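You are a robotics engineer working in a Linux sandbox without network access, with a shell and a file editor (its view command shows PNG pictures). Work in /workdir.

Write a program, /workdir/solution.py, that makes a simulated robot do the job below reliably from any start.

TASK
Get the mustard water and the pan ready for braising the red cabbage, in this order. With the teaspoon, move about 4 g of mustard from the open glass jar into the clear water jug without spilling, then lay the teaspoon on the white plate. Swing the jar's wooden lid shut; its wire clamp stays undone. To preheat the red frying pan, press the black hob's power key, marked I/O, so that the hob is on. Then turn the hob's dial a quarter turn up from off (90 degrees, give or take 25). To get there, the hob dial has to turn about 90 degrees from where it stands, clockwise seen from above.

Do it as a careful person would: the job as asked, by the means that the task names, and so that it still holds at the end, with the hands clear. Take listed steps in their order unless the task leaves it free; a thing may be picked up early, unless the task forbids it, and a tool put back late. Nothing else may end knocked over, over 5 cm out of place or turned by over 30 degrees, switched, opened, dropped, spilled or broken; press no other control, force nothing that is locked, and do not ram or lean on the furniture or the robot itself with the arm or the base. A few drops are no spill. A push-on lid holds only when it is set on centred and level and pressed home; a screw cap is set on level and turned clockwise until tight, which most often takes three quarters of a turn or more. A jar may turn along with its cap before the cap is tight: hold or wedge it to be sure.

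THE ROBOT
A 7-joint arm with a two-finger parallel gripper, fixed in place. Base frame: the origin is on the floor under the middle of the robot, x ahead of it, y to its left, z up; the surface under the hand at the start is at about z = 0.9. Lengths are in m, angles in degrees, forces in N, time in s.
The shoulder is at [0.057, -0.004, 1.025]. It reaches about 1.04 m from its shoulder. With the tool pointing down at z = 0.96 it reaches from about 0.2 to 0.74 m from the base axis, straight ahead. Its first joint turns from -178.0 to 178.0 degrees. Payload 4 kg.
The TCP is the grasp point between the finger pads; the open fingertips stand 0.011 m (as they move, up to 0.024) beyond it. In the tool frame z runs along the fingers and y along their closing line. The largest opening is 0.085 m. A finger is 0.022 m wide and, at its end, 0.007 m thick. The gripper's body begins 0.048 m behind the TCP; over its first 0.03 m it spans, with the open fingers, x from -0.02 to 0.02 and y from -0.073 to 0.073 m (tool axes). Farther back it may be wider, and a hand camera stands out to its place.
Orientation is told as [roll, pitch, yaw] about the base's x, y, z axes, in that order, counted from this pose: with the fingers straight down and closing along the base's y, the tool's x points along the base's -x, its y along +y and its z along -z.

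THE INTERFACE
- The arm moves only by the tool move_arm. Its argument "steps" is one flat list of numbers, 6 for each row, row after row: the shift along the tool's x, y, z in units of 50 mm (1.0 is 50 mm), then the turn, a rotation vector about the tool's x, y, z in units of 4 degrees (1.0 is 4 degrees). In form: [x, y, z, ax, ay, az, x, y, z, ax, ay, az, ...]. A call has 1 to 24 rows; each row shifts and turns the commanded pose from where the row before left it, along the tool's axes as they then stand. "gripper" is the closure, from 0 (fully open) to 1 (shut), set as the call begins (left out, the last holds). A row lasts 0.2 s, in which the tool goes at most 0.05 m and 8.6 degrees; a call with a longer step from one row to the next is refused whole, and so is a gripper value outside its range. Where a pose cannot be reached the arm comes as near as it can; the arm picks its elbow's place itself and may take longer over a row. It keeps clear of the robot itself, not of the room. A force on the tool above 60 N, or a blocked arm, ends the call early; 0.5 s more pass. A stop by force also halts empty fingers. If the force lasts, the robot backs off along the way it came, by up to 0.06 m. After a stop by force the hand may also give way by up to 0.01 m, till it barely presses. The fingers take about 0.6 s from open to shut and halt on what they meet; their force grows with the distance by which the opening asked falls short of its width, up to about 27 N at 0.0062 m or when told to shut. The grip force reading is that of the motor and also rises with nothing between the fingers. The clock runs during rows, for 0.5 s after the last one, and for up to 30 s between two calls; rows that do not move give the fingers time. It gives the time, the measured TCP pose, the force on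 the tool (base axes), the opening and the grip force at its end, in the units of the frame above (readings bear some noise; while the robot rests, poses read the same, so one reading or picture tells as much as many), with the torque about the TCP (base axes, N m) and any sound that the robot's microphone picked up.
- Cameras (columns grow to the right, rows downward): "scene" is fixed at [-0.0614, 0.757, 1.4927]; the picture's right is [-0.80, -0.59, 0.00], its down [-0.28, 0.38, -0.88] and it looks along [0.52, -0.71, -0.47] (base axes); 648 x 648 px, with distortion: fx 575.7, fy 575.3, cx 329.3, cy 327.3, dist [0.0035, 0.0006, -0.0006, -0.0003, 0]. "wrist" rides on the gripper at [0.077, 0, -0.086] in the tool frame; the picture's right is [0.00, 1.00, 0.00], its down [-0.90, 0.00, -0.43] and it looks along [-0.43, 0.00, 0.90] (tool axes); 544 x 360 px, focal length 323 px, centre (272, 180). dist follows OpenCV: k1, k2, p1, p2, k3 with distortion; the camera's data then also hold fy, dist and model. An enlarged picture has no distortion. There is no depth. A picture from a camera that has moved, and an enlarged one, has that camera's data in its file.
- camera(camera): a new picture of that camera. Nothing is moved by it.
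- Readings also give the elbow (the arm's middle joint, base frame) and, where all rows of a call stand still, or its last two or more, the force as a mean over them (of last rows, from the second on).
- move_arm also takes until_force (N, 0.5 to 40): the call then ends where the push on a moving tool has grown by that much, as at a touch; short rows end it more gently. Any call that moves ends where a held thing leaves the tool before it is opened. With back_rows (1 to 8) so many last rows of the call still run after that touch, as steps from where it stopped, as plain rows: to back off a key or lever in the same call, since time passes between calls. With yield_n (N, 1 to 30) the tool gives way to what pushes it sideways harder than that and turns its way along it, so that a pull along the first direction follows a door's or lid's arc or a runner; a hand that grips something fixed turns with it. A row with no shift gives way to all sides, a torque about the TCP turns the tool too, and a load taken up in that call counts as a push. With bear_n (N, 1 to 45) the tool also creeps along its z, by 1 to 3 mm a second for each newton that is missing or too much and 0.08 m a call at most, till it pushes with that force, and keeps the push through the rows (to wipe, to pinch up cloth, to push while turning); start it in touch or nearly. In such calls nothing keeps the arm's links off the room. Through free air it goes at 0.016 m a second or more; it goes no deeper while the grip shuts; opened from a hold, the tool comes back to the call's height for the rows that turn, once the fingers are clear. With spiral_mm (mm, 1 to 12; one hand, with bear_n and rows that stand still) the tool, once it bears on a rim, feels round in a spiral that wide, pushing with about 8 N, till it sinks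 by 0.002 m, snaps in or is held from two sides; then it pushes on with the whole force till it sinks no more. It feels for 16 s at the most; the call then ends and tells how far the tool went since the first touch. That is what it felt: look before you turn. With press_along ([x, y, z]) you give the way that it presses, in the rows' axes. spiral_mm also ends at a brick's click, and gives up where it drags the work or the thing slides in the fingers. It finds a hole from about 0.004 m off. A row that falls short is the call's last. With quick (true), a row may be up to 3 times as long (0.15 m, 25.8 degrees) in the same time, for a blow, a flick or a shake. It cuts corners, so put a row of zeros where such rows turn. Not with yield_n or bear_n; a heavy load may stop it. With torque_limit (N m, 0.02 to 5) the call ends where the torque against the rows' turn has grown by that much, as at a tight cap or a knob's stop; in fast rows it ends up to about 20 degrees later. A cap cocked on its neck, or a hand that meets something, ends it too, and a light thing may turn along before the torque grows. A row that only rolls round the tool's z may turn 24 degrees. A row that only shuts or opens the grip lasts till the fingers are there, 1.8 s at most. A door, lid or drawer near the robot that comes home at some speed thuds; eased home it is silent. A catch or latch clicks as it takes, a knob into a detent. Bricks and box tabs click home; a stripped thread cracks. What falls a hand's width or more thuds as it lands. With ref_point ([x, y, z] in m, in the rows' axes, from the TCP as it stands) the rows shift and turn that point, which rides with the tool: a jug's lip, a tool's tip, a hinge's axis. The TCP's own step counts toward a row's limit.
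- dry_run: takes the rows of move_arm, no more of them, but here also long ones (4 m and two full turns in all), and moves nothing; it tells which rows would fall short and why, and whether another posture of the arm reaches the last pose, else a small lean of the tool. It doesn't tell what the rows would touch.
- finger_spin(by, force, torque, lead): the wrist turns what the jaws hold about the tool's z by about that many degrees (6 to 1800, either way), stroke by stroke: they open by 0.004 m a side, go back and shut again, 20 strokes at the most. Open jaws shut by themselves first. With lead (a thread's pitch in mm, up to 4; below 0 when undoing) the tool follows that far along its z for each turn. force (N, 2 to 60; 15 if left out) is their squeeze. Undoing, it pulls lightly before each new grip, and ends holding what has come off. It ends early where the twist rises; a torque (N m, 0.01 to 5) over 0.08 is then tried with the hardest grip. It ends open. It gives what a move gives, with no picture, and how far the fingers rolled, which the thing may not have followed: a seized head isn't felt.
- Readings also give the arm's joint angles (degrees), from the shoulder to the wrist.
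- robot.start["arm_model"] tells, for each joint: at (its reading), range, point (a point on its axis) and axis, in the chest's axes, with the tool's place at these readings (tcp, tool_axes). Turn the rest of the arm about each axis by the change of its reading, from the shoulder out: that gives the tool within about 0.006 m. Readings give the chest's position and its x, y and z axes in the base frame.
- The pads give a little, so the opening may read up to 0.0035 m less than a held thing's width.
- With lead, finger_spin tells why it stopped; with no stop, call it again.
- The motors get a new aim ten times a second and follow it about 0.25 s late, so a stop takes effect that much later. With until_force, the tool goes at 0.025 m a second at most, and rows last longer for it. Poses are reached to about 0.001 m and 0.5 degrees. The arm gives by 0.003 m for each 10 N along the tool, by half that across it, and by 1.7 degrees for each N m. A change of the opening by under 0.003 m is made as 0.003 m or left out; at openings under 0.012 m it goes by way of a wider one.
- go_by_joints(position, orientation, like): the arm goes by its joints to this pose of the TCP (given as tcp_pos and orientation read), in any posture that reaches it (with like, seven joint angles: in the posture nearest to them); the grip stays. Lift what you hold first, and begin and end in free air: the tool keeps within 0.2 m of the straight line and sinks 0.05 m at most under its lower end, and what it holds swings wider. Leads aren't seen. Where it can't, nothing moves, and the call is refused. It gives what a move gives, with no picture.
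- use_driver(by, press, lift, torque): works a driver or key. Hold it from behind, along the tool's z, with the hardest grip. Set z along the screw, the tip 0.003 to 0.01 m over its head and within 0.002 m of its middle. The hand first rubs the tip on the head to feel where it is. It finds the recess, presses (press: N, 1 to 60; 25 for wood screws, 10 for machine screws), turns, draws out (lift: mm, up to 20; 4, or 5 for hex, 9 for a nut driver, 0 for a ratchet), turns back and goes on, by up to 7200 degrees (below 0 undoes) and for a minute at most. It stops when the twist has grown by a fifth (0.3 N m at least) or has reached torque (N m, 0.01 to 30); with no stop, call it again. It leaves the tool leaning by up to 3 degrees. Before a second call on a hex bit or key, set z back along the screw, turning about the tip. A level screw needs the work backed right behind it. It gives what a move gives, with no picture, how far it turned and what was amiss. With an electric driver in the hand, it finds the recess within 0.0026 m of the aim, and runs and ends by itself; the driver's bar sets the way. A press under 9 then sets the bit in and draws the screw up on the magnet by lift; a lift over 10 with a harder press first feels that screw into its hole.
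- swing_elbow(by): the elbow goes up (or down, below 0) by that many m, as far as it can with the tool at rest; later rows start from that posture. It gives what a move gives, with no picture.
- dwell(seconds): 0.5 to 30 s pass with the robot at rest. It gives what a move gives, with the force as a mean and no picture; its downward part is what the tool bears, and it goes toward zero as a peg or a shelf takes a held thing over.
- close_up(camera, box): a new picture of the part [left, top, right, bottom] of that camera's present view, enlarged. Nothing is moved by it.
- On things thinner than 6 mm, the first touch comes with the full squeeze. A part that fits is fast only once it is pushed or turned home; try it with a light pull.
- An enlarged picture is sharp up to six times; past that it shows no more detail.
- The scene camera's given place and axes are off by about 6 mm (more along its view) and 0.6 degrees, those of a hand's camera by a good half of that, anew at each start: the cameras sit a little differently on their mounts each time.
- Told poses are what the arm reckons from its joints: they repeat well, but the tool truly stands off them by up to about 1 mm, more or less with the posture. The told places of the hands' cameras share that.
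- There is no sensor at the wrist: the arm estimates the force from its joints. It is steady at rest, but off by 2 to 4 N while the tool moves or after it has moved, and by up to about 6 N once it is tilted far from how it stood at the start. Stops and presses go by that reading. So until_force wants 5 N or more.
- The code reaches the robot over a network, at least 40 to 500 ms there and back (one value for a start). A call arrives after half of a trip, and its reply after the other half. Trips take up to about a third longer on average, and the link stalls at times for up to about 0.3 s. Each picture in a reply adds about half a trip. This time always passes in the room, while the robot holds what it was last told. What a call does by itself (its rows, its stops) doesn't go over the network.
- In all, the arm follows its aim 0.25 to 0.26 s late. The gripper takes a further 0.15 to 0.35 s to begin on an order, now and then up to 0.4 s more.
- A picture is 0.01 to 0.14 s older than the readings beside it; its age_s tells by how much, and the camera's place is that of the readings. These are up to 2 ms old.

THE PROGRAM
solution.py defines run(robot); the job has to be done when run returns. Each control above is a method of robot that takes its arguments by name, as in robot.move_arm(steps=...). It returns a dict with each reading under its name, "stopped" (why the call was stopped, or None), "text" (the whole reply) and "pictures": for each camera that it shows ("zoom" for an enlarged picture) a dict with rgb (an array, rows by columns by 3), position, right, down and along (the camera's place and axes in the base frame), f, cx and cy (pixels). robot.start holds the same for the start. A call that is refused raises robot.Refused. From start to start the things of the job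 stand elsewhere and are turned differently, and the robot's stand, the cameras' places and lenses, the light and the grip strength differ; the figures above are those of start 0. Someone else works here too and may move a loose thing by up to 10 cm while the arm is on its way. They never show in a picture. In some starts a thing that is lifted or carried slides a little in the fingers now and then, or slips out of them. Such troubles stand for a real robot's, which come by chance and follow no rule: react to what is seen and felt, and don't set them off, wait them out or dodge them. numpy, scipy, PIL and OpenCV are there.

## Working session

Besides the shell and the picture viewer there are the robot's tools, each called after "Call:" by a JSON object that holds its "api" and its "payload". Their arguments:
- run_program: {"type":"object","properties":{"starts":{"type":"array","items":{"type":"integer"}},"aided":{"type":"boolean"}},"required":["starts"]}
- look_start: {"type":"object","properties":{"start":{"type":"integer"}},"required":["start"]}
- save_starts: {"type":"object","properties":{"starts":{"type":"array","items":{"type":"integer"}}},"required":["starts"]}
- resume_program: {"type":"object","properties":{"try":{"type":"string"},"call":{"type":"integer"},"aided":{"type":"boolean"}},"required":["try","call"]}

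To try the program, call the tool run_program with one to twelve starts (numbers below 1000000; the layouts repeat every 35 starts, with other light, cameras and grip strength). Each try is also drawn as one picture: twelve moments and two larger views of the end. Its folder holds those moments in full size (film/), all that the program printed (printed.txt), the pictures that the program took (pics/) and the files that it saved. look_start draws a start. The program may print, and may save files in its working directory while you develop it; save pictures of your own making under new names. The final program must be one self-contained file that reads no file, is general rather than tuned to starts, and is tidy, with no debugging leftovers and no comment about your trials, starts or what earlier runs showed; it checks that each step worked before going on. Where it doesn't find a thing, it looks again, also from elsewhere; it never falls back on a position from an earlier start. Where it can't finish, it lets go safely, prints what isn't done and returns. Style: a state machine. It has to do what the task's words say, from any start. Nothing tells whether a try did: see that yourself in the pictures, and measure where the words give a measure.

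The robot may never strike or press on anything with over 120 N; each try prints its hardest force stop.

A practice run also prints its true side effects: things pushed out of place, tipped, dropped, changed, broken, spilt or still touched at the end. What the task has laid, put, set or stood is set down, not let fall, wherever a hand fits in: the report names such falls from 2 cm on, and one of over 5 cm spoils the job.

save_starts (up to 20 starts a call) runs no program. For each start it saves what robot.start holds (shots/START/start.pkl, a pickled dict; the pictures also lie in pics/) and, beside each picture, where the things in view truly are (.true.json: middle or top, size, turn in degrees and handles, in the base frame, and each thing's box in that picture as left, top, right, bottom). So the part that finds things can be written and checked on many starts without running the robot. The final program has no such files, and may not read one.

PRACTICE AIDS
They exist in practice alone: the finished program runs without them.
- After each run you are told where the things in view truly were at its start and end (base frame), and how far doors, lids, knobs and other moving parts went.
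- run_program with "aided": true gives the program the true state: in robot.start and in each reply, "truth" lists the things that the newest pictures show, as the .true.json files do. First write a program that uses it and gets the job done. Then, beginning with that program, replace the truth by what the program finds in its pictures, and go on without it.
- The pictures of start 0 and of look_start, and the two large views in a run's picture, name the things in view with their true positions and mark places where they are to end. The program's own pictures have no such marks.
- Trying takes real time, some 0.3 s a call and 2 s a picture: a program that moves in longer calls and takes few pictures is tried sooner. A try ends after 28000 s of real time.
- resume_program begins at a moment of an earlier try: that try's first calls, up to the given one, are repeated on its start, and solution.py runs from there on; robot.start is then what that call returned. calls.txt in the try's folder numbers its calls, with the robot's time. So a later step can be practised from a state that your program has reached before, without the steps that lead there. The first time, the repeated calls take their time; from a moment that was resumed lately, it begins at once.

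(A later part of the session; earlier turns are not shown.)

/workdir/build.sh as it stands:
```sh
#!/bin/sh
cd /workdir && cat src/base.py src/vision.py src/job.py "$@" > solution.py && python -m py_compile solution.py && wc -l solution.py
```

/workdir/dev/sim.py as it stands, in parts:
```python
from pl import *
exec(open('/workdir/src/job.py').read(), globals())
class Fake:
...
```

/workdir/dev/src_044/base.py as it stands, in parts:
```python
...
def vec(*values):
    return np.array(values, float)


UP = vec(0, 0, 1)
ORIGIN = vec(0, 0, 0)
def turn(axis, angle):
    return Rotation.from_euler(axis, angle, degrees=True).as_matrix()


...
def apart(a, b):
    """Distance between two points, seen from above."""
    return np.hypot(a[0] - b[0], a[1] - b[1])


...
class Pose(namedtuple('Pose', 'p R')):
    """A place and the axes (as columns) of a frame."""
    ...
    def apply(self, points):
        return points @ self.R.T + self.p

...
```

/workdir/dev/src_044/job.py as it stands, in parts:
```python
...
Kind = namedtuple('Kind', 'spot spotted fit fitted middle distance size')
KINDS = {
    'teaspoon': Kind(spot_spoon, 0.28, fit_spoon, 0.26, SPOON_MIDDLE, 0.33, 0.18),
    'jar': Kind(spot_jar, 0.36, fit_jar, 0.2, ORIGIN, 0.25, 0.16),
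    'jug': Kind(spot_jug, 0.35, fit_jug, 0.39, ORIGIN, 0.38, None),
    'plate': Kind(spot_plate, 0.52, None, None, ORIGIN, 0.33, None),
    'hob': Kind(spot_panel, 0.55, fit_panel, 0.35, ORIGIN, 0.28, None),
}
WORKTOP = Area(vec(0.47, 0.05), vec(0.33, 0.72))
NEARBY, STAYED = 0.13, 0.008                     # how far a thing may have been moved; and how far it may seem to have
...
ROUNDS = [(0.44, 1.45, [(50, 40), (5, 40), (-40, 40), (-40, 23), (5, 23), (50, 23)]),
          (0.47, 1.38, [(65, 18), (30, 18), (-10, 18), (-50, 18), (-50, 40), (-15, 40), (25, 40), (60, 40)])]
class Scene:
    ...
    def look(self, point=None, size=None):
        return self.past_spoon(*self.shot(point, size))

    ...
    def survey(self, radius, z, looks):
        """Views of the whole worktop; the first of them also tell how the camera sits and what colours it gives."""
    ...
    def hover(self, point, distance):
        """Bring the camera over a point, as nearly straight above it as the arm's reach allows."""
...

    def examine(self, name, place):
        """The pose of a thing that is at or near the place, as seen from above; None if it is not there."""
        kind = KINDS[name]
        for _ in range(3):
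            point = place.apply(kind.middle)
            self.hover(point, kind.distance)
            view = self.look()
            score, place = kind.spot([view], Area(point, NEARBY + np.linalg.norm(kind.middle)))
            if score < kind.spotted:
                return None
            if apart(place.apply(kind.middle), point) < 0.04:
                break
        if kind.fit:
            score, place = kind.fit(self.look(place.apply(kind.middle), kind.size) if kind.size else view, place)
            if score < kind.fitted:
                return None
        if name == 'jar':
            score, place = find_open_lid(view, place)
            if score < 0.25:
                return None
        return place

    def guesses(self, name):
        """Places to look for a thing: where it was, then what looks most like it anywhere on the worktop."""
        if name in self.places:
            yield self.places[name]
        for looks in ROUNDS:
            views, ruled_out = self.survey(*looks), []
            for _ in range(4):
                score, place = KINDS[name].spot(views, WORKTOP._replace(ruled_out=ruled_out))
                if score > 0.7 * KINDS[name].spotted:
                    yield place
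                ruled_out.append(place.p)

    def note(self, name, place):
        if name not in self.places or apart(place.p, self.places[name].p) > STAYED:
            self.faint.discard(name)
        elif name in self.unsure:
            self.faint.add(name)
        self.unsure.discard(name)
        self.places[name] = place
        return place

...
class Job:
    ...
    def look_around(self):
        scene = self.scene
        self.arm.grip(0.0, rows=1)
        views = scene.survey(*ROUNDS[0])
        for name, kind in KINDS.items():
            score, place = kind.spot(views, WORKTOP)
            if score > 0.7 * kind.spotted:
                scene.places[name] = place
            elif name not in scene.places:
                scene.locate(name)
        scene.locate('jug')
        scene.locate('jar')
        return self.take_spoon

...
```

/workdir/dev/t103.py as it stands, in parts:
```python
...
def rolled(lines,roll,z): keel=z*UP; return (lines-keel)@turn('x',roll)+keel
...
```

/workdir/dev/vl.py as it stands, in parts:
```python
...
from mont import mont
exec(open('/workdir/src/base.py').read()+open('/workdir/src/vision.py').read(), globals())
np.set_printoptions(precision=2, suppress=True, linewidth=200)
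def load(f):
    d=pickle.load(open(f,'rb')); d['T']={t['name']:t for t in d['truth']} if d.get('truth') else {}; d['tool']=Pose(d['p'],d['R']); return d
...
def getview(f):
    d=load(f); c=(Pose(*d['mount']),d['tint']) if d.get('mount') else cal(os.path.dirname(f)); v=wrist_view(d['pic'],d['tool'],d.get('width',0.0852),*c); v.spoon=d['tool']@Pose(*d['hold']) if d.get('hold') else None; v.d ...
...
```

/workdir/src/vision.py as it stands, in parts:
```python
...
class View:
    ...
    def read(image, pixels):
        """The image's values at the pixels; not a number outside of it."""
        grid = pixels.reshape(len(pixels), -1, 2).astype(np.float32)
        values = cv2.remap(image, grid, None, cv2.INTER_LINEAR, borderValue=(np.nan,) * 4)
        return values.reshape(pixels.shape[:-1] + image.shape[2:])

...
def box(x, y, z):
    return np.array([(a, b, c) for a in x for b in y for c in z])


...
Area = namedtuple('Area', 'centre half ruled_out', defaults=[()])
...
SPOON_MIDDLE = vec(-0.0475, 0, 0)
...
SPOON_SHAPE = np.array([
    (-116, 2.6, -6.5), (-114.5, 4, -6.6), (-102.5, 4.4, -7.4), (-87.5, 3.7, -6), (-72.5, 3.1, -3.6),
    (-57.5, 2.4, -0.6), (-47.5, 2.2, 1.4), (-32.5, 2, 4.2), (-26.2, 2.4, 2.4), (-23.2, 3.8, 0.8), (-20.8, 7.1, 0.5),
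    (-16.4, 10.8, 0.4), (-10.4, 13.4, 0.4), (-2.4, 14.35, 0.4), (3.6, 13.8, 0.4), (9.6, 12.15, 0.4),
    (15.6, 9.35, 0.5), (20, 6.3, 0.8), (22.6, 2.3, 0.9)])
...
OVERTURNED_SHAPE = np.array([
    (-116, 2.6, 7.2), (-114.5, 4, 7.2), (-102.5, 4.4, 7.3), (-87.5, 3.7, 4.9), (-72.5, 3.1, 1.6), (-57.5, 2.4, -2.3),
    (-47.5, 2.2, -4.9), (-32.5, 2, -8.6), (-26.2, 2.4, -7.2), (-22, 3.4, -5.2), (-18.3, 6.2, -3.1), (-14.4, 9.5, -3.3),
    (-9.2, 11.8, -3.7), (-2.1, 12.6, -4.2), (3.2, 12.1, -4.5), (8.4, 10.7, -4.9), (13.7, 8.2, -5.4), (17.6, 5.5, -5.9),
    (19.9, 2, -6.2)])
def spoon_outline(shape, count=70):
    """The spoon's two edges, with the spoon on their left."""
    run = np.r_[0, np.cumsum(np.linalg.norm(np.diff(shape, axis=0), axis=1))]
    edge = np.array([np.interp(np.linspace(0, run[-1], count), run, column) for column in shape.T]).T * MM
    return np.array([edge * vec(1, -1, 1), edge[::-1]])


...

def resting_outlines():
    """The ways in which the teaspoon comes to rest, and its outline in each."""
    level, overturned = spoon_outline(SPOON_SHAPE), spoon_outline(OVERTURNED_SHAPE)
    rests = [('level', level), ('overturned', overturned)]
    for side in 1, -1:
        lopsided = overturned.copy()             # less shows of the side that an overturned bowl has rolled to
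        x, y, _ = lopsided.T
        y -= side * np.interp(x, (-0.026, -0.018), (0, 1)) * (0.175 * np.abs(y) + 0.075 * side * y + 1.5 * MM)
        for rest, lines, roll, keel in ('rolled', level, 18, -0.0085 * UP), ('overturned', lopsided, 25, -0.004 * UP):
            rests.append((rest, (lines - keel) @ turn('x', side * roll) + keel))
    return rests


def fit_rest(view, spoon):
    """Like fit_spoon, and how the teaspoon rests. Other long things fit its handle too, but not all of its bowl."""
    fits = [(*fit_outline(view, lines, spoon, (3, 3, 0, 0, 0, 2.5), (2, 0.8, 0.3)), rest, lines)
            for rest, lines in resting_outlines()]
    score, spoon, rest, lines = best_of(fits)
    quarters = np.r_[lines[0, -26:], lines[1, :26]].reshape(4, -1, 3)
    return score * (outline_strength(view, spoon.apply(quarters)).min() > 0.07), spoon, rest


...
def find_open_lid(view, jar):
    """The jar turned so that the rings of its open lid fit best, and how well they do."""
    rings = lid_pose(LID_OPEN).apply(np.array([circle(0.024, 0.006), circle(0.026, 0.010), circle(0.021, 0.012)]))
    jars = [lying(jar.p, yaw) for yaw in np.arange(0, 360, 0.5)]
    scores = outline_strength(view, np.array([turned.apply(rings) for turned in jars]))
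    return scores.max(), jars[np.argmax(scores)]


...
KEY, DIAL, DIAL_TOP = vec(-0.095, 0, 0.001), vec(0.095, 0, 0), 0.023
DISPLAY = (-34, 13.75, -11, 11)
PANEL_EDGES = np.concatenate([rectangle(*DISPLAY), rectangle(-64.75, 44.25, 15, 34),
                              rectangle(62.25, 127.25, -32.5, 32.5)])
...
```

```bash
cd /workdir && python - <<'E'
p='/workdir/src/vision.py'; s=open(p).read()
old=s[s.index('def resting_outlines():'):s.index('def fit_rest(view, spoon):')]
new='''def rolled(lines, roll, keel):
    return (lines - keel * UP) @ turn('x', roll) + keel * UP


def resting_outlines():
    """The ways in which the teaspoon comes to rest, and its outline in each."""
    level, overturned = spoon_outline(SPOON_SHAPE), spoon_outline(OVERTURNED_SHAPE)
    rests = [('level', level), ('overturned', overturned)]
    for side in 1, -1:
        lopsided = overturned.copy()             # less shows of the side to which an overturned bowl has rolled
        lopsided[..., 1] *= np.where(overturned[..., 0] > -0.021, vec([1.18], [0.7])[::side], 1)
        rests += [('rolled', rolled(level, 18 * side, -0.0085)), ('overturned', rolled(lopsided, 25 * side, -0.004))]
    return rests


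'''
open(p,'w').write(s.replace(old,new))

p='/workdir/src/job.py'; s=open(p).read()
old=s[s.index("    def guesses(self, name):"):s.index("    def note(self, name, place):")]
new='''    def spot(self, name, views, tried=()):
        """What looks most like a thing on the worktop, away from the places tried; nothing else lies on the hob."""
        ruled_out = list(tried)
        if name != 'hob' and 'hob' in self.places:
            ruled_out += list(self.places['hob'].apply(HOB_TOP))
        return KINDS[name].spot(views, WORKTOP._replace(ruled_out=ruled_out))

    def guesses(self, name):
        """Places to look for a thing: where it was, then what looks most like it anywhere on the worktop."""
        if name in self.places:
            yield self.places[name]
        for looks in ROUNDS:
            views, tried = self.survey(*looks), []
            for _ in range(4):
                score, place = self.spot(name, views, tried)
                if score > 0.7 * KINDS[name].spotted:
                    yield place
                tried.append(place.p)

'''
s=s.replace(old,new)
s=s.replace("""            score, place = kind.spot(views, WORKTOP)
""","""            score, place = scene.spot(name, views)
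""")
old=s[s.index("KINDS = {"):s.index("WORKTOP = ")]
new='''KINDS = {
    'hob': Kind(spot_panel, 0.55, fit_panel, 0.35, ORIGIN, 0.28, None),
    'jar': Kind(spot_jar, 0.36, fit_jar, 0.2, ORIGIN, 0.25, 0.16),
    'jug': Kind(spot_jug, 0.35, fit_jug, 0.39, ORIGIN, 0.38, None),
    'plate': Kind(spot_plate, 0.52, None, None, ORIGIN, 0.33, None),
    'teaspoon': Kind(spot_spoon, 0.28, fit_spoon, 0.26, SPOON_MIDDLE, 0.33, 0.18),
}
'''
s=s.replace(old,new)
open(p,'w').write(s)
p='/workdir/src/vision.py'; s=open(p).read()
s=s.replace("""DISPLAY = (-34, 13.75, -11, 11)
""","""HOB_TOP = box(np.linspace(-0.11, 0.11, 4), np.linspace(0, 0.3, 5), [0])
DISPLAY = (-34, 13.75, -11, 11)
""")
open(p,'w').write(s)
E
cd dev && cat > t109.py <<'E'
from vl import *
res=pickle.load(open('t103.pkl','rb'))
for f,true,tilt,along,s,p,n,lines,g in res:
    v=getview(f); r=fit_rest(v,Pose(*g))
    print('T' if true else 'F','%3d'%tilt,f[14:-4].ljust(28),'%5.2f'%along,r[2].ljust(10),'%.2f'%r[0],(g[0]).round(2)[:2],'%.1f'%(1000*apart(r[1].p,g[0])),flush=True)
E
python t109.py | sort -k1,1 -k2,2n > t109.out;  awk '($1=="F" && $6>0.2) || ($1=="T" && ($2>90 || $6<0.38 || ($2<10 && $5!="level")|| ($2>10 && $5!="rolled")))' t109.out
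```

```text
F   0 027_start7/12_turn_spoon     -0.16 level      0.44 [0.25 0.45] 72.6
F   0 039_start26/19_cand           0.47 overturned 0.30 [ 0.56 -0.37] 8.6
F   0 039_start26/28_cand           0.25 rolled     0.23 [0.89 0.11] 9.7
F   0 039_start26/32_cand           0.42 overturned 0.27 [ 0.56 -0.37] 6.5
F   0 039_start26/38_cand           0.42 overturned 0.28 [ 0.56 -0.37] 6.1
F   0 039_start436/18_cand          0.41 overturned 0.31 [ 0.56 -0.37] 5.6
F   0 039_start436/22_cand          0.41 overturned 0.31 [ 0.56 -0.37] 5.7
F   0 039_start436/41_cand          0.41 overturned 0.30 [ 0.56 -0.37] 6.0
F   0 039_start62/23_cand           0.25 overturned 0.30 [ 0.82 -0.45] 3.9
F   0 039_start62/29_cand           0.12 overturned 0.41 [ 0.63 -0.06] 35.2
F   5 044_start712/27_take_spoon    0.11 level      0.45 [0.39 0.12] 14.0
F   5 044_start712/30_take_spoon    0.10 level      0.43 [0.39 0.12] 15.4
T   0 028_start37/13_turn_spoon    -0.17 level      0.00 [0.33 0.44] 0.7
T 155 044_start735/19_take_spoon    0.14 overturned 0.56 [0.36 0.39] 5.2
T 155 044_start735/20_turn_spoon   -0.19 overturned 0.48 [0.35 0.38] 8.1
T 155 044_start735/22_take_spoon    0.13 overturned 0.55 [0.36 0.39] 4.1
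T 155 044_start735/23_turn_spoon   -0.19 overturned 0.45 [0.36 0.39] 3.9
T 155 044_start735/25_take_spoon    0.13 overturned 0.56 [0.36 0.39] 4.9
T 155 044_start735/33_take_spoon    0.13 overturned 0.56 [0.35 0.39] 11.5
T 155 044_start735/48_take_spoon    0.13 overturned 0.57 [0.35 0.39] 10.3
T 155 044_start735/51_take_spoon    0.14 overturned 0.56 [0.36 0.39] 6.0
T 155 044_start735/55_take_spoon    0.13 overturned 0.56 [0.36 0.39] 5.1
T 155 044_start735/63_take_spoon    0.13 overturned 0.54 [0.35 0.39] 10.4
T 155 044_start735/70_take_spoon    0.13 overturned 0.58 [0.35 0.39] 10.7
T 155 044_start735/71_turn_spoon   -0.19 overturned 0.46 [0.36 0.39] 3.6
T 176 041_start26/19_take_spoon     0.14 overturned 0.42 [0.46 0.32] 2.7
T 176 041_start26/20_take_spoon     0.57 overturned 0.44 [0.46 0.31] 0.3
T 176 044_start735/73_take_spoon    0.14 rolled     0.43 [0.39 0.4 ] 5.9
T 176 044_start735/74_turn_spoon   -0.20 overturned 0.43 [0.38 0.4 ] 4.8
T 176 044_start735/76_take_spoon    0.13 rolled     0.45 [0.41 0.43] 5.9
T 176 044_start735/77_take_spoon    0.57 overturned 0.44 [0.4  0.42] 9.0
T 176 044_start735/80_take_spoon    0.13 rolled     0.40 [0.34 0.41] 6.3
T 176 044_start735/81_take_spoon    0.57 overturned 0.45 [0.35 0.41] 2.3
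T 177 041_start26/16_take_spoon     0.13 overturned 0.48 [0.48 0.38] 3.1
T 177 041_start26/17_turn_spoon    -0.19 overturned 0.45 [0.48 0.39] 4.5
```

```bash
cd /workdir && python - <<'E'
p='/workdir/src/job.py'; s=open(p).read()
old=s[s.index("    def examine(self, name, place):"):s.index("    def note(self, name, place):")]
new='''    def spot(self, name, views, area):
        """What looks most like a thing in an area; nothing is sought on top of the hob."""
        if name != 'hob' and 'hob' in self.places:
            area = area._replace(ruled_out=[*area.ruled_out, *self.places['hob'].apply(HOB_TOP)])
        return KINDS[name].spot(views, area)

    def examine(self, name, place):
        """The pose of a thing that is at or near the place, as seen from above; None if it is not there."""
        kind = KINDS[name]
        for _ in range(3):
            point = place.apply(kind.middle)
            self.hover(point, kind.distance)
            view = self.look()
            score, place = self.spot(name, [view], Area(point, NEARBY + np.linalg.norm(kind.middle)))
            if score < kind.spotted:
                return None
            if apart(place.apply(kind.middle), point) < 0.04:
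                break
        if kind.fit:
            rough = place
            score, place = kind.fit(self.look(rough.apply(kind.middle), kind.size) if kind.size else view, rough)
            if score < kind.fitted or apart(place.p, rough.p) > 0.025:
                return None
        if name == 'jar':
            score, place = find_open_lid(view, place)
            if score < 0.25:
                return None
        return place

    def guesses(self, name):
        """Places to look for a thing: where it was, then what looks most like it anywhere on the worktop."""
        if name in self.places:
            yield self.places[name]
        for looks in ROUNDS:
            views, tried = self.survey(*looks), []
            for _ in range(4):
                score, place = self.spot(name, views, WORKTOP._replace(ruled_out=tried))
                if score > 0.7 * KINDS[name].spotted:
                    yield place
                tried.append(place.p)

'''
s=s.replace(old,new)
s=s.replace("scene.spot(name, views)\n","scene.spot(name, views, WORKTOP)\n")
open(p,'w').write(s)
E
./build.sh dev/hook.py; diff -r src dev/src_044 | grep -c '^[<>]'; awk 'length>120' src/*.py
```

```text
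1637 solution.py
46
```

Call:
{"api": "run_program", "payload": {"starts": [712,735,749,750,751,753,754,757,759,760,762,764], "aided": true}}

```text
start 712: the program ran to its end; ended at 320 s after 148 calls; force stops 0; side effects: none; picture: runs/045_start712/film.png
truly, at the start (base frame, m): teaspoon middle [0.382, 0.126, 0.907], turned -43.0 degrees; clip-top mustard jar middle [0.65, 0.151, 0.957], turned -76.0 degrees; water jug middle [0.339, -0.099, 0.972], turned 9.0 degrees; side plate middle [0.389, -0.435, 0.91], turned -120.0 degrees; wooden jar lid middle [0.67, 0.072, 1.022], turned to 125.0 degrees (shut 0.0, open 125.0); hob power key middle [0.587, -0.345, 0.952], slid to -0.0 (shut 0.0, open 0.002); hob dial middle [0.587, -0.535, 0.965], turned to 0.0 degrees (shut 0.0, open 235.0); silicone turner middle [0.647, -0.215, 0.908], turned -180.0 degrees
truly, at the end (base frame, m): teaspoon middle [0.389, -0.434, 0.913], turned 0.0 degrees; clip-top mustard jar middle [0.65, 0.151, 0.957], turned -76.0 degrees; water jug middle [0.339, -0.099, 0.972], turned 9.0 degrees; side plate middle [0.389, -0.435, 0.91], turned -120.0 degrees; wooden jar lid middle [0.65, 0.15, 1.021], turned to -0.0 degrees (shut 0.0, open 125.0); hob power key middle [0.587, -0.345, 0.952], slid to -0.0 (shut 0.0, open 0.002); hob dial middle [0.587, -0.535, 0.965], turned to 89.8 degrees (shut 0.0, open 235.0); red frying pan middle [0.746, -0.539, 0.995], turned -108.0 degrees; glass hob middle [0.735, -0.45, 0.926], turned -90.0 degrees; silicone turner middle [0.647, -0.215, 0.908], turned -180.0 degrees; red cabbage shred middle [0.913, -0.209, 0.954], turned -123.0 degrees; red cabbage shred middle [0.904, -0.19, 0.945], turned 176.0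 degrees; red cabbage shred middle [0.917, -0.209, 0.947], turned 32.0 degrees
truly, parts that move: wooden jar lid turns from 0 (shut) to 125 (open) degrees: 125 at the start, -0 to 125 on the way, -0 at the end; hob power key slides from 0 (shut) to 2 (open) mm: -0 at the start, -0 to 0.8 on the way, -0 at the end; hob dial turns from 0 (shut) to 235 (open) degrees: 0 at the start, 0 to 89.8 on the way, 89.8 at the end; wire clamp lever turns from 0 (shut) to 155 (open) degrees: 155 at the start, 153.5 to 155 on the way, 153.5 at the end; wire clamp loop turns from 0 (shut) to 235 (open) degrees: 235 at the start, 235 to 235 on the way, 235 at the end; wire clamp bow slides from 0 (shut) to 9 (open) mm: -0 at the start, -0 to -0 on the way, -0 at the end
All done.

start 735: the program ran to its end; ended at 304 s after 135 calls; force stops 0; side effects: none; picture: runs/045_start735/film.png
truly, at the start (base frame, m): teaspoon middle [0.26, 0.294, 0.907], turned -101.0 degrees; clip-top mustard jar middle [0.65, 0.351, 0.957], turned -76.0 degrees; water jug middle [0.329, 0.067, 0.972], turned -115.0 degrees; side plate middle [0.344, -0.195, 0.91], turned 3.0 degrees; wooden jar lid middle [0.67, 0.272, 1.022], turned to 125.0 degrees (shut 0.0, open 125.0); hob power key middle [0.587, -0.145, 0.952], slid to -0.0 (shut 0.0, open 0.002); hob dial middle [0.587, -0.335, 0.965], turned to 0.0 degrees (shut 0.0, open 235.0); wire clamp lever middle [0.637, 0.401, 1.017], turned to 155.0 degrees (shut 0.0, open 155.0); wire clamp loop middle [0.634, 0.413, 1.006], turned to 235.0 degrees (shut 0.0, open 235.0); wire clamp bow middle [0.63, 0.427, 1.007], slid to -0.0 (shut 0.0, open 0.009); heap of mustard middle [0.595, 0.294, 0.927]; little mustard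 dish middle [0.595, 0.293, 0.918], turned -92.0 degrees; frankfurter sausage middle [0.65, 0.247, 0.927]; hot dog bun middle [0.656, 0.24, 0.931]; burlap cloth middle [0.664, 0.329, 0.901], its own corners [[0.467, 0.436, 0.901], [0.617, 0.109, 0.901], [0.862, 0.222, 0.901], [0.715, 0.55, 0.901]], 100% lying open
truly, at the end (base frame, m): teaspoon middle [0.345, -0.196, 0.913], turned 60.0 degrees; clip-top mustard jar middle [0.65, 0.351, 0.957], turned -75.0 degrees; water jug middle [0.329, 0.067, 0.972], turned -115.0 degrees; side plate middle [0.344, -0.195, 0.91], turned 3.0 degrees; wooden jar lid middle [0.65, 0.35, 1.021], turned to -0.0 degrees (shut 0.0, open 125.0); hob power key middle [0.587, -0.145, 0.952], slid to -0.0 (shut 0.0, open 0.002); hob dial middle [0.587, -0.335, 0.965], turned to 89.5 degrees (shut 0.0, open 235.0); red frying pan middle [0.746, -0.339, 0.995], turned -108.0 degrees; glass hob middle [0.735, -0.25, 0.926], turned -90.0 degrees; silicone turner middle [0.647, -0.015, 0.908], turned 180.0 degrees; red cabbage shred middle [0.913, -0.009, 0.954], turned -123.0 degrees
truly, parts that move: wooden jar lid turns from 0 (shut) to 125 (open) degrees: 125 at the start, -0 to 125 on the way, -0 at the end; hob power key slides from 0 (shut) to 2 (open) mm: -0 at the start, -0 to 1 on the way, -0 at the end; hob dial turns from 0 (shut) to 235 (open) degrees: 0 at the start, 0 to 89.6 on the way, 89.5 at the end; wire clamp lever turns from 0 (shut) to 155 (open) degrees: 155 at the start, 154.1 to 155 on the way, 154.1 at the end; wire clamp loop turns from 0 (shut) to 235 (open) degrees: 235 at the start, 235 to 235 on the way, 235 at the end; wire clamp bow slides from 0 (shut) to 9 (open) mm: -0 at the start, -0 to -0 on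 the way, -0 at the end
All done.

start 749: the program ran to its end; ended at 328 s after 148 calls; force stops 0; side effects: none; picture: runs/045_start749/film.png
truly, at the start (base frame, m): teaspoon middle [0.27, 0.29, 0.907], turned 101.0 degrees; clip-top mustard jar middle [0.65, 0.351, 0.957], turned -76.0 degrees; water jug middle [0.34, 0.099, 0.972], turned -19.0 degrees; side plate middle [0.425, -0.316, 0.91], turned 177.0 degrees; wooden jar lid middle [0.67, 0.272, 1.022], turned to 125.0 degrees (shut 0.0, open 125.0); hob power key middle [0.587, -0.145, 0.952], slid to -0.0 (shut 0.0, open 0.002); hob dial middle [0.587, -0.335, 0.965], turned to 0.0 degrees (shut 0.0, open 235.0); heap of mustard middle [0.595, 0.294, 0.927]; wire clamp lever middle [0.637, 0.401, 1.017], turned to 155.0 degrees (shut 0.0, open 155.0); little mustard dish middle [0.595, 0.293, 0.918], turned -92.0 degrees; wire clamp loop middle [0.634, 0.413, 1.006], turned to 235.0 degrees (shut 0.0, open 235.0); wire clamp bow middle [0.63, 0.427, 1.007], slid to -0.0 (shut 0.0, open 0.009); frankfurter sausage middle [0.65, 0.247, 0.927]; hot dog bun middle [0.656, 0.24, 0.931]; burlap cloth middle [0.664, 0.329, 0.901], its own corners [[0.467, 0.436, 0.901], [0.617, 0.109, 0.901], [0.862, 0.222, 0.901], [0.715, 0.55, 0.901]], 100% lying open; utensil drawer middle [0.406, 0.25, 0.768], slid to 0.0 (shut 0.0, open 0.34)
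truly, at the end (base frame, m): teaspoon middle [0.424, -0.316, 0.913], turned 41.0 degrees; clip-top mustard jar middle [0.65, 0.351, 0.957], turned -76.0 degrees; water jug middle [0.34, 0.099, 0.972], turned -19.0 degrees; side plate middle [0.425, -0.316, 0.91], turned 177.0 degrees; wooden jar lid middle [0.65, 0.35, 1.021], turned to -0.0 degrees (shut 0.0, open 125.0); hob power key middle [0.587, -0.145, 0.952], slid to -0.0 (shut 0.0, open 0.002); hob dial middle [0.587, -0.335, 0.965], turned to 89.6 degrees (shut 0.0, open 235.0); red frying pan middle [0.746, -0.339, 0.995], turned -108.0 degrees; glass hob middle [0.735, -0.25, 0.926], turned -90.0 degrees; silicone turner middle [0.647, -0.015, 0.908], turned 180.0 degrees; linen drawer middle [0.406, -0.327, 0.768], slid to 0.0 (shut 0.0, open 0.34); red cabbage shred middle [0.913, -0.009, 0.954], turned -123.0 degrees
truly, parts that move: wooden jar lid turns from 0 (shut) to 125 (open) degrees: 125 at the start, -0 to 125 on the way, -0 at the end; hob power key slides from 0 (shut) to 2 (open) mm: -0 at the start, -0 to 0.9 on the way, -0 at the end; hob dial turns from 0 (shut) to 235 (open) degrees: 0 at the start, 0 to 89.6 on the way, 89.6 at the end; wire clamp lever turns from 0 (shut) to 155 (open) degrees: 155 at the start, 152.1 to 155 on the way, 152.1 at the end; wire clamp loop turns from 0 (shut) to 235 (open) degrees: 235 at the start, 235 to 235 on the way, 235 at the end; wire clamp bow slides from 0 (shut) to 9 (open) mm: -0 at the start, -0 to -0 on the way, -0 at the end; utensil drawer slides from 0 (shut) to 340 (open) mm: 0 at the start, 0 to 0 on the way, 0 at the end; linen drawer slides from 0 (shut) to 340 (open) mm: 0 at the start, 0 to 0 on the way, 0 at the end
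All done.

start 750: the program ran to its end; ended at 304 s after 155 calls; force stops 0; side effects: none; picture: runs/045_start750/film.png
truly, at the start (base frame, m): teaspoon middle [0.393, 0.441, 0.907], turned -129.0 degrees; clip-top mustard jar middle [0.65, 0.301, 0.957], turned -76.0 degrees; water jug middle [0.349, 0.042, 0.972], turned -13.0 degrees; side plate middle [0.398, -0.223, 0.91], turned 7.0 degrees; wooden jar lid middle [0.67, 0.222, 1.022], turned to 125.0 degrees (shut 0.0, open 125.0); hob power key middle [0.587, -0.195, 0.952], slid to -0.0 (shut 0.0, open 0.002); hob dial middle [0.587, -0.385, 0.965], turned to 0.0 degrees (shut 0.0, open 235.0)
truly, at the end (base frame, m): teaspoon middle [0.399, -0.223, 0.913], turned 60.0 degrees; clip-top mustard jar middle [0.65, 0.301, 0.957], turned -76.0 degrees; water jug middle [0.349, 0.042, 0.972], turned -13.0 degrees; side plate middle [0.398, -0.223, 0.91], turned 7.0 degrees; wooden jar lid middle [0.65, 0.3, 1.021], turned to -0.0 degrees (shut 0.0, open 125.0); hob power key middle [0.587, -0.195, 0.952], slid to -0.0 (shut 0.0, open 0.002); hob dial middle [0.587, -0.385, 0.965], turned to 90.1 degrees (shut 0.0, open 235.0); red frying pan middle [0.746, -0.389, 0.995], turned -108.0 degrees; glass hob middle [0.735, -0.3, 0.926], turned -90.0 degrees; silicone turner middle [0.647, -0.065, 0.908], turned 180.0 degrees; red cabbage shred middle [0.913, -0.059, 0.954], turned -123.0 degrees
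truly, parts that move: wooden jar lid turns from 0 (shut) to 125 (open) degrees: 125 at the start, -0 to 125 on the way, -0 at the end; hob power key slides from 0 (shut) to 2 (open) mm: -0 at the start, -0 to 0.9 on the way, -0 at the end; hob dial turns from 0 (shut) to 235 (open) degrees: 0 at the start, 0 to 90.1 on the way, 90.1 at the end; wire clamp lever turns from 0 (shut) to 155 (open) degrees: 155 at the start, 153.6 to 155 on the way, 153.6 at the end; wire clamp bow slides from 0 (shut) to 9 (open) mm: -0 at the start, -0 to -0 on the way, -0 at the end; wire clamp loop turns from 0 (shut) to 235 (open) degrees: 235 at the start, 235 to 235 on the way, 235 at the end
turn_spoon: the arm did not get there: stopped in row 15: the held thing left the tool; the commanded pose is now the measured one
take_spoon: the arm did not get there: stopped in row 4: the held thing left the tool; the commanded pose is now the measured one
All done.

start 751: the program ran to its end; ended at 269 s after 133 calls; force stops 0; side effects: none; picture: runs/045_start751/film.png
truly, at the start (base frame, m): teaspoon middle [0.232, 0.254, 0.907], turned 92.0 degrees; clip-top mustard jar middle [0.65, 0.351, 0.957], turned -76.0 degrees; water jug middle [0.367, 0.073, 0.972], turned 175.0 degrees; side plate middle [0.351, -0.226, 0.91], turned 76.0 degrees; wooden jar lid middle [0.67, 0.272, 1.022], turned to 125.0 degrees (shut 0.0, open 125.0); hob power key middle [0.587, -0.145, 0.952], slid to -0.0 (shut 0.0, open 0.002); hob dial middle [0.587, -0.335, 0.965], turned to 0.0 degrees (shut 0.0, open 235.0); silicone turner middle [0.647, -0.015, 0.908], turned 180.0 degrees
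truly, at the end (base frame, m): teaspoon middle [0.351, -0.225, 0.913], turned 60.0 degrees; clip-top mustard jar middle [0.65, 0.351, 0.957], turned -76.0 degrees; water jug middle [0.367, 0.073, 0.972], turned 175.0 degrees; side plate middle [0.351, -0.226, 0.91], turned 76.0 degrees; wooden jar lid middle [0.65, 0.35, 1.021], turned to -0.0 degrees (shut 0.0, open 125.0); hob power key middle [0.587, -0.145, 0.952], slid to -0.0 (shut 0.0, open 0.002); hob dial middle [0.587, -0.335, 0.965], turned to 90.1 degrees (shut 0.0, open 235.0); red frying pan middle [0.746, -0.339, 0.995], turned -108.0 degrees; glass hob middle [0.735, -0.25, 0.926], turned -90.0 degrees; silicone turner middle [0.647, -0.015, 0.908], turned 180.0 degrees; red cabbage shred middle [0.913, -0.009, 0.954], turned -123.0 degrees
truly, parts that move: wooden jar lid turns from 0 (shut) to 125 (open) degrees: 125 at the start, -0 to 125 on the way, -0 at the end; hob power key slides from 0 (shut) to 2 (open) mm: -0 at the start, -0 to 1 on the way, -0 at the end; hob dial turns from 0 (shut) to 235 (open) degrees: 0 at the start, 0 to 90.1 on the way, 90.1 at the end; wire clamp lever turns from 0 (shut) to 155 (open) degrees: 155 at the start, 153.6 to 155 on the way, 153.6 at the end; wire clamp bow slides from 0 (shut) to 9 (open) mm: -0 at the start, -0 to -0 on the way, -0 at the end; wire clamp loop turns from 0 (shut) to 235 (open) degrees: 235 at the start, 235 to 235 on the way, 235 at the end
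All done.

start 753: the program ran to its end; ended at 285 s after 127 calls; force stops 0; side effects: none; picture: runs/045_start753/film.png
truly, at the start (base frame, m): teaspoon middle [0.368, 0.426, 0.907], turned -175.0 degrees; clip-top mustard jar middle [0.65, 0.351, 0.957], turned -76.0 degrees; water jug middle [0.335, 0.093, 0.972], turned 145.0 degrees; side plate middle [0.377, -0.225, 0.91], turned -48.0 degrees; wooden jar lid middle [0.67, 0.272, 1.022], turned to 125.0 degrees (shut 0.0, open 125.0); hob power key middle [0.587, -0.145, 0.952], slid to -0.0 (shut 0.0, open 0.002); hob dial middle [0.587, -0.335, 0.965], turned to 0.0 degrees (shut 0.0, open 235.0); silicone turner middle [0.647, -0.015, 0.908], turned -180.0 degrees
truly, at the end (base frame, m): teaspoon middle [0.375, -0.226, 0.913], turned 60.0 degrees; clip-top mustard jar middle [0.65, 0.351, 0.957], turned -75.0 degrees; water jug middle [0.335, 0.093, 0.972], turned 145.0 degrees; side plate middle [0.377, -0.225, 0.91], turned -48.0 degrees; wooden jar lid middle [0.65, 0.35, 1.021], turned to -0.0 degrees (shut 0.0, open 125.0); hob power key middle [0.587, -0.145, 0.952], slid to -0.0 (shut 0.0, open 0.002); hob dial middle [0.587, -0.335, 0.965], turned to 89.6 degrees (shut 0.0, open 235.0); red frying pan middle [0.746, -0.339, 0.995], turned -108.0 degrees; glass hob middle [0.735, -0.25, 0.926], turned -90.0 degrees; silicone turner middle [0.647, -0.015, 0.908], turned -180.0 degrees; linen drawer middle [0.406, -0.327, 0.768], slid to 0.0 (shut 0.0, open 0.34); red cabbage shred middle [0.913, -0.009, 0.954], turned -123.0 degrees
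truly, parts that move: wooden jar lid turns from 0 (shut) to 125 (open) degrees: 125 at the start, -0 to 125 on the way, -0 at the end; hob power key slides from 0 (shut) to 2 (open) mm: -0 at the start, -0 to 1 on the way, -0 at the end; hob dial turns from 0 (shut) to 235 (open) degrees: 0 at the start, 0 to 89.6 on the way, 89.6 at the end; wire clamp lever turns from 0 (shut) to 155 (open) degrees: 155 at the start, 153.4 to 155 on the way, 153.4 at the end; wire clamp bow slides from 0 (shut) to 9 (open) mm: -0 at the start, -0 to -0 on the way, -0 at the end; wire clamp loop turns from 0 (shut) to 235 (open) degrees: 235 at the start, 235 to 235 on the way, 235 at the end; utensil drawer slides from 0 (shut) to 340 (open) mm: 0 at the start, 0 to 0 on the way, 0 at the end; linen drawer slides from 0 (shut) to 340 (open) mm: 0 at the start, 0 to 0 on the way, 0 at the end
All done.

start 754: the program ran to its end; ended at 382 s after 174 calls; force stops 0; side effects: none; picture: runs/045_start754/film.png
truly, at the start (base frame, m): teaspoon middle [0.334, 0.43, 0.907], turned 120.0 degrees; clip-top mustard jar middle [0.65, 0.351, 0.957], turned -76.0 degrees; water jug middle [0.328, 0.143, 0.972], turned 162.0 degrees; side plate middle [0.411, -0.188, 0.91], turned -106.0 degrees; wooden jar lid middle [0.67, 0.272, 1.022], turned to 125.0 degrees (shut 0.0, open 125.0); hob power key middle [0.587, -0.145, 0.952], slid to -0.0 (shut 0.0, open 0.002); hob dial middle [0.587, -0.335, 0.965], turned to 0.0 degrees (shut 0.0, open 235.0); heap of mustard middle [0.595, 0.294, 0.927]
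truly, at the end (base frame, m): teaspoon middle [0.411, -0.188, 0.913], turned 70.0 degrees; clip-top mustard jar middle [0.65, 0.351, 0.957], turned -76.0 degrees; water jug middle [0.328, 0.143, 0.972], turned 162.0 degrees; side plate middle [0.411, -0.188, 0.91], turned -106.0 degrees; wooden jar lid middle [0.65, 0.35, 1.021], turned to -0.0 degrees (shut 0.0, open 125.0); hob power key middle [0.587, -0.145, 0.952], slid to -0.0 (shut 0.0, open 0.002); hob dial middle [0.587, -0.335, 0.965], turned to 89.7 degrees (shut 0.0, open 235.0); red frying pan middle [0.746, -0.339, 0.995], turned -108.0 degrees; glass hob middle [0.735, -0.25, 0.926], turned -90.0 degrees; silicone turner middle [0.647, -0.015, 0.908], turned 180.0 degrees; linen drawer middle [0.406, -0.327, 0.768], slid to 0.0 (shut 0.0, open 0.34); red cabbage shred middle [0.913, -0.009, 0.954], turned -123.0 degrees
truly, parts that move: wooden jar lid turns from 0 (shut) to 125 (open) degrees: 125 at the start, -0 to 125 on the way, -0 at the end; hob power key slides from 0 (shut) to 2 (open) mm: -0 at the start, -0 to 0.8 on the way, -0 at the end; hob dial turns from 0 (shut) to 235 (open) degrees: 0 at the start, 0 to 89.7 on the way, 89.7 at the end; wire clamp lever turns from 0 (shut) to 155 (open) degrees: 155 at the start, 153.9 to 155 on the way, 153.9 at the end; wire clamp bow slides from 0 (shut) to 9 (open) mm: -0 at the start, -0 to -0 on the way, -0 at the end; wire clamp loop turns from 0 (shut) to 235 (open) degrees: 235 at the start, 235 to 235 on the way, 235 at the end; utensil drawer slides from 0 (shut) to 340 (open) mm: 0 at the start, 0 to 0 on the way, 0 at the end; linen drawer slides from 0 (shut) to 340 (open) mm: 0 at the start, 0 to 0 on the way, 0 at the end
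reach_jar: the arm did not get there: stopped in row 5: the held thing left the tool; the commanded pose is now the measured one
take_spoon: the arm did not get there: stopped in row 4: the held thing left the tool; the commanded pose is now the measured one
All done.

start 757: the program ran to its end; ended at 249 s after 128 calls; force stops 0; side effects: none; picture: runs/045_start757/film.png
truly, at the start (base frame, m): teaspoon middle [0.283, 0.465, 0.907], turned -62.0 degrees; clip-top mustard jar middle [0.7, 0.301, 0.957], turned -76.0 degrees; water jug middle [0.383, 0.032, 0.972], turned -171.0 degrees; side plate middle [0.417, -0.256, 0.91], turned 109.0 degrees; wooden jar lid middle [0.72, 0.222, 1.022], turned to 125.0 degrees (shut 0.0, open 125.0); hob power key middle [0.637, -0.195, 0.952], slid to -0.0 (shut 0.0, open 0.002); hob dial middle [0.637, -0.385, 0.965], turned to 0.0 degrees (shut 0.0, open 235.0)
truly, at the end (base frame, m): teaspoon middle [0.416, -0.256, 0.913], turned 60.0 degrees; clip-top mustard jar middle [0.7, 0.301, 0.957], turned -76.0 degrees; water jug middle [0.383, 0.032, 0.972], turned -171.0 degrees; side plate middle [0.417, -0.256, 0.91], turned 109.0 degrees; wooden jar lid middle [0.7, 0.3, 1.022], turned to -0.0 degrees (shut 0.0, open 125.0); hob power key middle [0.637, -0.195, 0.952], slid to -0.0 (shut 0.0, open 0.002); hob dial middle [0.637, -0.385, 0.965], turned to 89.8 degrees (shut 0.0, open 235.0); red frying pan middle [0.796, -0.389, 0.995], turned -108.0 degrees; glass hob middle [0.785, -0.3, 0.926], turned -90.0 degrees; silicone turner middle [0.697, -0.065, 0.908], turned 180.0 degrees; linen drawer middle [0.456, -0.377, 0.768], slid to 0.0 (shut 0.0, open 0.34); red cabbage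 shred middle [0.963, -0.059, 0.954], turned -123.0 degrees
truly, parts that move: wooden jar lid turns from 0 (shut) to 125 (open) degrees: 125 at the start, -0 to 125 on the way, -0 at the end; hob power key slides from 0 (shut) to 2 (open) mm: -0 at the start, -0 to 0.9 on the way, -0 at the end; hob dial turns from 0 (shut) to 235 (open) degrees: 0 at the start, 0 to 89.8 on the way, 89.8 at the end; wire clamp lever turns from 0 (shut) to 155 (open) degrees: 155 at the start, 152.7 to 155 on the way, 152.7 at the end; wire clamp loop turns from 0 (shut) to 235 (open) degrees: 235 at the start, 235 to 235 on the way, 235 at the end; wire clamp bow slides from 0 (shut) to 9 (open) mm: -0 at the start, -0 to -0 on the way, -0 at the end; utensil drawer slides from 0 (shut) to 340 (open) mm: 0 at the start, 0 to 0 on the way, 0 at the end; cutlery drawer slides from 0 (shut) to 340 (open) mm: 0 at the start, 0 to 0 on the way, 0 at the end
All done.

start 759: the program ran to its end; ended at 217 s after 118 calls; force stops 0; side effects: none; picture: runs/045_start759/film.png
truly, at the start (base frame, m): teaspoon middle [0.368, 0.401, 0.907], turned -16.0 degrees; clip-top mustard jar middle [0.65, 0.351, 0.957], turned -76.0 degrees; water jug middle [0.357, 0.091, 0.972], turned 122.0 degrees; side plate middle [0.397, -0.272, 0.91], turned -54.0 degrees; wooden jar lid middle [0.67, 0.272, 1.022], turned to 125.0 degrees (shut 0.0, open 125.0); hob power key middle [0.587, -0.145, 0.952], slid to -0.0 (shut 0.0, open 0.002); hob dial middle [0.587, -0.335, 0.965], turned to 0.0 degrees (shut 0.0, open 235.0); silicone turner middle [0.647, -0.015, 0.908], turned 180.0 degrees
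truly, at the end (base frame, m): teaspoon middle [0.398, -0.271, 0.913], turned 60.0 degrees; clip-top mustard jar middle [0.65, 0.351, 0.957], turned -76.0 degrees; water jug middle [0.357, 0.091, 0.972], turned 122.0 degrees; side plate middle [0.397, -0.272, 0.91], turned -54.0 degrees; wooden jar lid middle [0.65, 0.35, 1.021], turned to -0.0 degrees (shut 0.0, open 125.0); hob power key middle [0.587, -0.145, 0.952], slid to -0.0 (shut 0.0, open 0.002); hob dial middle [0.587, -0.335, 0.965], turned to 90.5 degrees (shut 0.0, open 235.0); red frying pan middle [0.746, -0.339, 0.995], turned -108.0 degrees; glass hob middle [0.735, -0.25, 0.926], turned -90.0 degrees; silicone turner middle [0.647, -0.015, 0.908], turned 180.0 degrees
truly, parts that move: wooden jar lid turns from 0 (shut) to 125 (open) degrees: 125 at the start, -0 to 125 on the way, -0 at the end; hob power key slides from 0 (shut) to 2 (open) mm: -0 at the start, -0 to 0.9 on the way, -0 at the end; hob dial turns from 0 (shut) to 235 (open) degrees: 0 at the start, 0 to 90.5 on the way, 90.5 at the end; wire clamp lever turns from 0 (shut) to 155 (open) degrees: 155 at the start, 151.6 to 155 on the way, 151.6 at the end; wire clamp bow slides from 0 (shut) to 9 (open) mm: -0 at the start, -0 to -0 on the way, -0 at the end; wire clamp loop turns from 0 (shut) to 235 (open) degrees: 235 at the start, 235 to 235 on the way, 235 at the end
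All done.

start 760: the program ran to its end; ended at 233 s after 127 calls; force stops 0; side effects: none; picture: runs/045_start760/film.png
truly, at the start (base frame, m): teaspoon middle [0.303, 0.514, 0.907], turned 74.0 degrees; clip-top mustard jar middle [0.65, 0.401, 0.957], turned -76.0 degrees; water jug middle [0.337, 0.157, 0.972], turned -131.0 degrees; side plate middle [0.395, -0.166, 0.91], turned -22.0 degrees; wooden jar lid middle [0.67, 0.322, 1.022], turned to 125.0 degrees (shut 0.0, open 125.0); hob power key middle [0.587, -0.095, 0.952], slid to -0.0 (shut 0.0, open 0.002); hob dial middle [0.587, -0.285, 0.965], turned to 0.0 degrees (shut 0.0, open 235.0); silicone turner middle [0.648, 0.035, 0.908], turned 180.0 degrees
truly, at the end (base frame, m): teaspoon middle [0.396, -0.163, 0.913], turned 69.0 degrees; clip-top mustard jar middle [0.65, 0.401, 0.957], turned -76.0 degrees; water jug middle [0.337, 0.157, 0.972], turned -131.0 degrees; side plate middle [0.395, -0.166, 0.91], turned -22.0 degrees; wooden jar lid middle [0.65, 0.4, 1.021], turned to -0.0 degrees (shut 0.0, open 125.0); hob power key middle [0.587, -0.095, 0.952], slid to -0.0 (shut 0.0, open 0.002); hob dial middle [0.587, -0.285, 0.965], turned to 89.8 degrees (shut 0.0, open 235.0); red frying pan middle [0.746, -0.289, 0.995], turned -108.0 degrees; glass hob middle [0.735, -0.2, 0.926], turned -90.0 degrees; silicone turner middle [0.648, 0.035, 0.908], turned 180.0 degrees
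truly, parts that move: wooden jar lid turns from 0 (shut) to 125 (open) degrees: 125 at the start, -0 to 125 on the way, -0 at the end; hob power key slides from 0 (shut) to 2 (open) mm: -0 at the start, -0 to 1 on the way, -0 at the end; hob dial turns from 0 (shut) to 235 (open) degrees: 0 at the start, 0 to 89.8 on the way, 89.8 at the end; wire clamp lever turns from 0 (shut) to 155 (open) degrees: 155 at the start, 153.8 to 155 on the way, 153.8 at the end; wire clamp loop turns from 0 (shut) to 235 (open) degrees: 235 at the start, 235 to 235 on the way, 235 at the end; wire clamp bow slides from 0 (shut) to 9 (open) mm: -0 at the start, -0 to -0 on the way, -0 at the end
All done.

start 762: the program ran to its end; ended at 262 s after 139 calls; force stops 0; side effects: none; picture: runs/045_start762/film.png
truly, at the start (base frame, m): teaspoon middle [0.423, 0.236, 0.907], turned -153.0 degrees; clip-top mustard jar middle [0.7, 0.301, 0.957], turned -76.0 degrees; water jug middle [0.367, 0.117, 0.972], turned 0.0 degrees; side plate middle [0.394, -0.221, 0.91], turned 8.0 degrees; wooden jar lid middle [0.72, 0.222, 1.022], turned to 125.0 degrees (shut 0.0, open 125.0); hob power key middle [0.637, -0.195, 0.952], slid to -0.0 (shut 0.0, open 0.002); hob dial middle [0.637, -0.385, 0.965], turned to 0.0 degrees (shut 0.0, open 235.0)
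truly, at the end (base frame, m): teaspoon middle [0.393, -0.223, 0.913], turned 60.0 degrees; clip-top mustard jar middle [0.7, 0.301, 0.957], turned -76.0 degrees; water jug middle [0.367, 0.117, 0.972], turned 0.0 degrees; side plate middle [0.394, -0.221, 0.91], turned 8.0 degrees; wooden jar lid middle [0.7, 0.3, 1.021], turned to -0.0 degrees (shut 0.0, open 125.0); hob power key middle [0.637, -0.195, 0.952], slid to -0.0 (shut 0.0, open 0.002); hob dial middle [0.637, -0.385, 0.965], turned to 90.3 degrees (shut 0.0, open 235.0); red frying pan middle [0.796, -0.389, 0.995], turned -108.0 degrees; glass hob middle [0.785, -0.3, 0.926], turned -90.0 degrees; silicone turner middle [0.697, -0.065, 0.908], turned 180.0 degrees
truly, parts that move: wooden jar lid turns from 0 (shut) to 125 (open) degrees: 125 at the start, -0 to 125 on the way, -0 at the end; hob power key slides from 0 (shut) to 2 (open) mm: -0 at the start, -0 to 0.8 on the way, -0 at the end; hob dial turns from 0 (shut) to 235 (open) degrees: 0 at the start, 0 to 90.3 on the way, 90.3 at the end; wire clamp lever turns from 0 (shut) to 155 (open) degrees: 155 at the start, 153.6 to 155 on the way, 153.6 at the end; wire clamp loop turns from 0 (shut) to 235 (open) degrees: 235 at the start, 235 to 235 on the way, 235 at the end; wire clamp bow slides from 0 (shut) to 9 (open) mm: -0 at the start, -0 to -0 on the way, -0 at the end
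turn_spoon: the teaspoon is not where it was
All done.

start 764: the program ran to its end; ended at 265 s after 127 calls; force stops 0; side effects: none; picture: runs/045_start764/film.png
truly, at the start (base frame, m): teaspoon middle [0.366, 0.379, 0.907], turned 57.0 degrees; clip-top mustard jar middle [0.65, 0.351, 0.957], turned -76.0 degrees; water jug middle [0.334, 0.092, 0.972], turned 91.0 degrees; side plate middle [0.294, -0.363, 0.91], turned -85.0 degrees; wooden jar lid middle [0.67, 0.272, 1.022], turned to 125.0 degrees (shut 0.0, open 125.0); hob power key middle [0.587, -0.145, 0.952], slid to -0.0 (shut 0.0, open 0.002); hob dial middle [0.587, -0.335, 0.965], turned to 0.0 degrees (shut 0.0, open 235.0); wire clamp lever middle [0.637, 0.401, 1.017], turned to 155.0 degrees (shut 0.0, open 155.0); heap of mustard middle [0.595, 0.294, 0.927]; little mustard dish middle [0.595, 0.293, 0.918], turned -92.0 degrees; wire clamp loop middle [0.634, 0.413, 1.006], turned to 235.0 degrees (shut 0.0, open 235.0); wire clamp bow middle [0.63, 0.427, 1.007], slid to -0.0 (shut 0.0, open 0.009); hot dog bun middle [0.656, 0.24, 0.931]; frankfurter sausage middle [0.65, 0.247, 0.927]; burlap cloth middle [0.664, 0.329, 0.901], its own corners [[0.467, 0.436, 0.901], [0.617, 0.109, 0.901], [0.862, 0.222, 0.901], [0.715, 0.55, 0.901]], 100% lying open
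truly, at the end (base frame, m): teaspoon middle [0.293, -0.365, 0.913], turned 40.0 degrees; clip-top mustard jar middle [0.65, 0.351, 0.957], turned -76.0 degrees; water jug middle [0.334, 0.092, 0.972], turned 91.0 degrees; side plate middle [0.294, -0.363, 0.91], turned -85.0 degrees; wooden jar lid middle [0.65, 0.35, 1.021], turned to -0.0 degrees (shut 0.0, open 125.0); hob power key middle [0.587, -0.145, 0.952], slid to -0.0 (shut 0.0, open 0.002); hob dial middle [0.587, -0.335, 0.965], turned to 89.9 degrees (shut 0.0, open 235.0); red frying pan middle [0.746, -0.339, 0.995], turned -108.0 degrees; glass hob middle [0.735, -0.25, 0.926], turned -90.0 degrees; silicone turner middle [0.647, -0.015, 0.908], turned 180.0 degrees
truly, parts that move: wooden jar lid turns from 0 (shut) to 125 (open) degrees: 125 at the start, -0 to 125 on the way, -0 at the end; hob power key slides from 0 (shut) to 2 (open) mm: -0 at the start, -0 to 0.9 on the way, -0 at the end; hob dial turns from 0 (shut) to 235 (open) degrees: 0 at the start, 0 to 90 on the way, 89.9 at the end; wire clamp lever turns from 0 (shut) to 155 (open) degrees: 155 at the start, 152.8 to 155 on the way, 152.8 at the end; wire clamp loop turns from 0 (shut) to 235 (open) degrees: 235 at the start, 235 to 235 on the way, 235 at the end; wire clamp bow slides from 0 (shut) to 9 (open) mm: -0 at the start, -0 to -0 on the way, -0 at the end
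All done.
```

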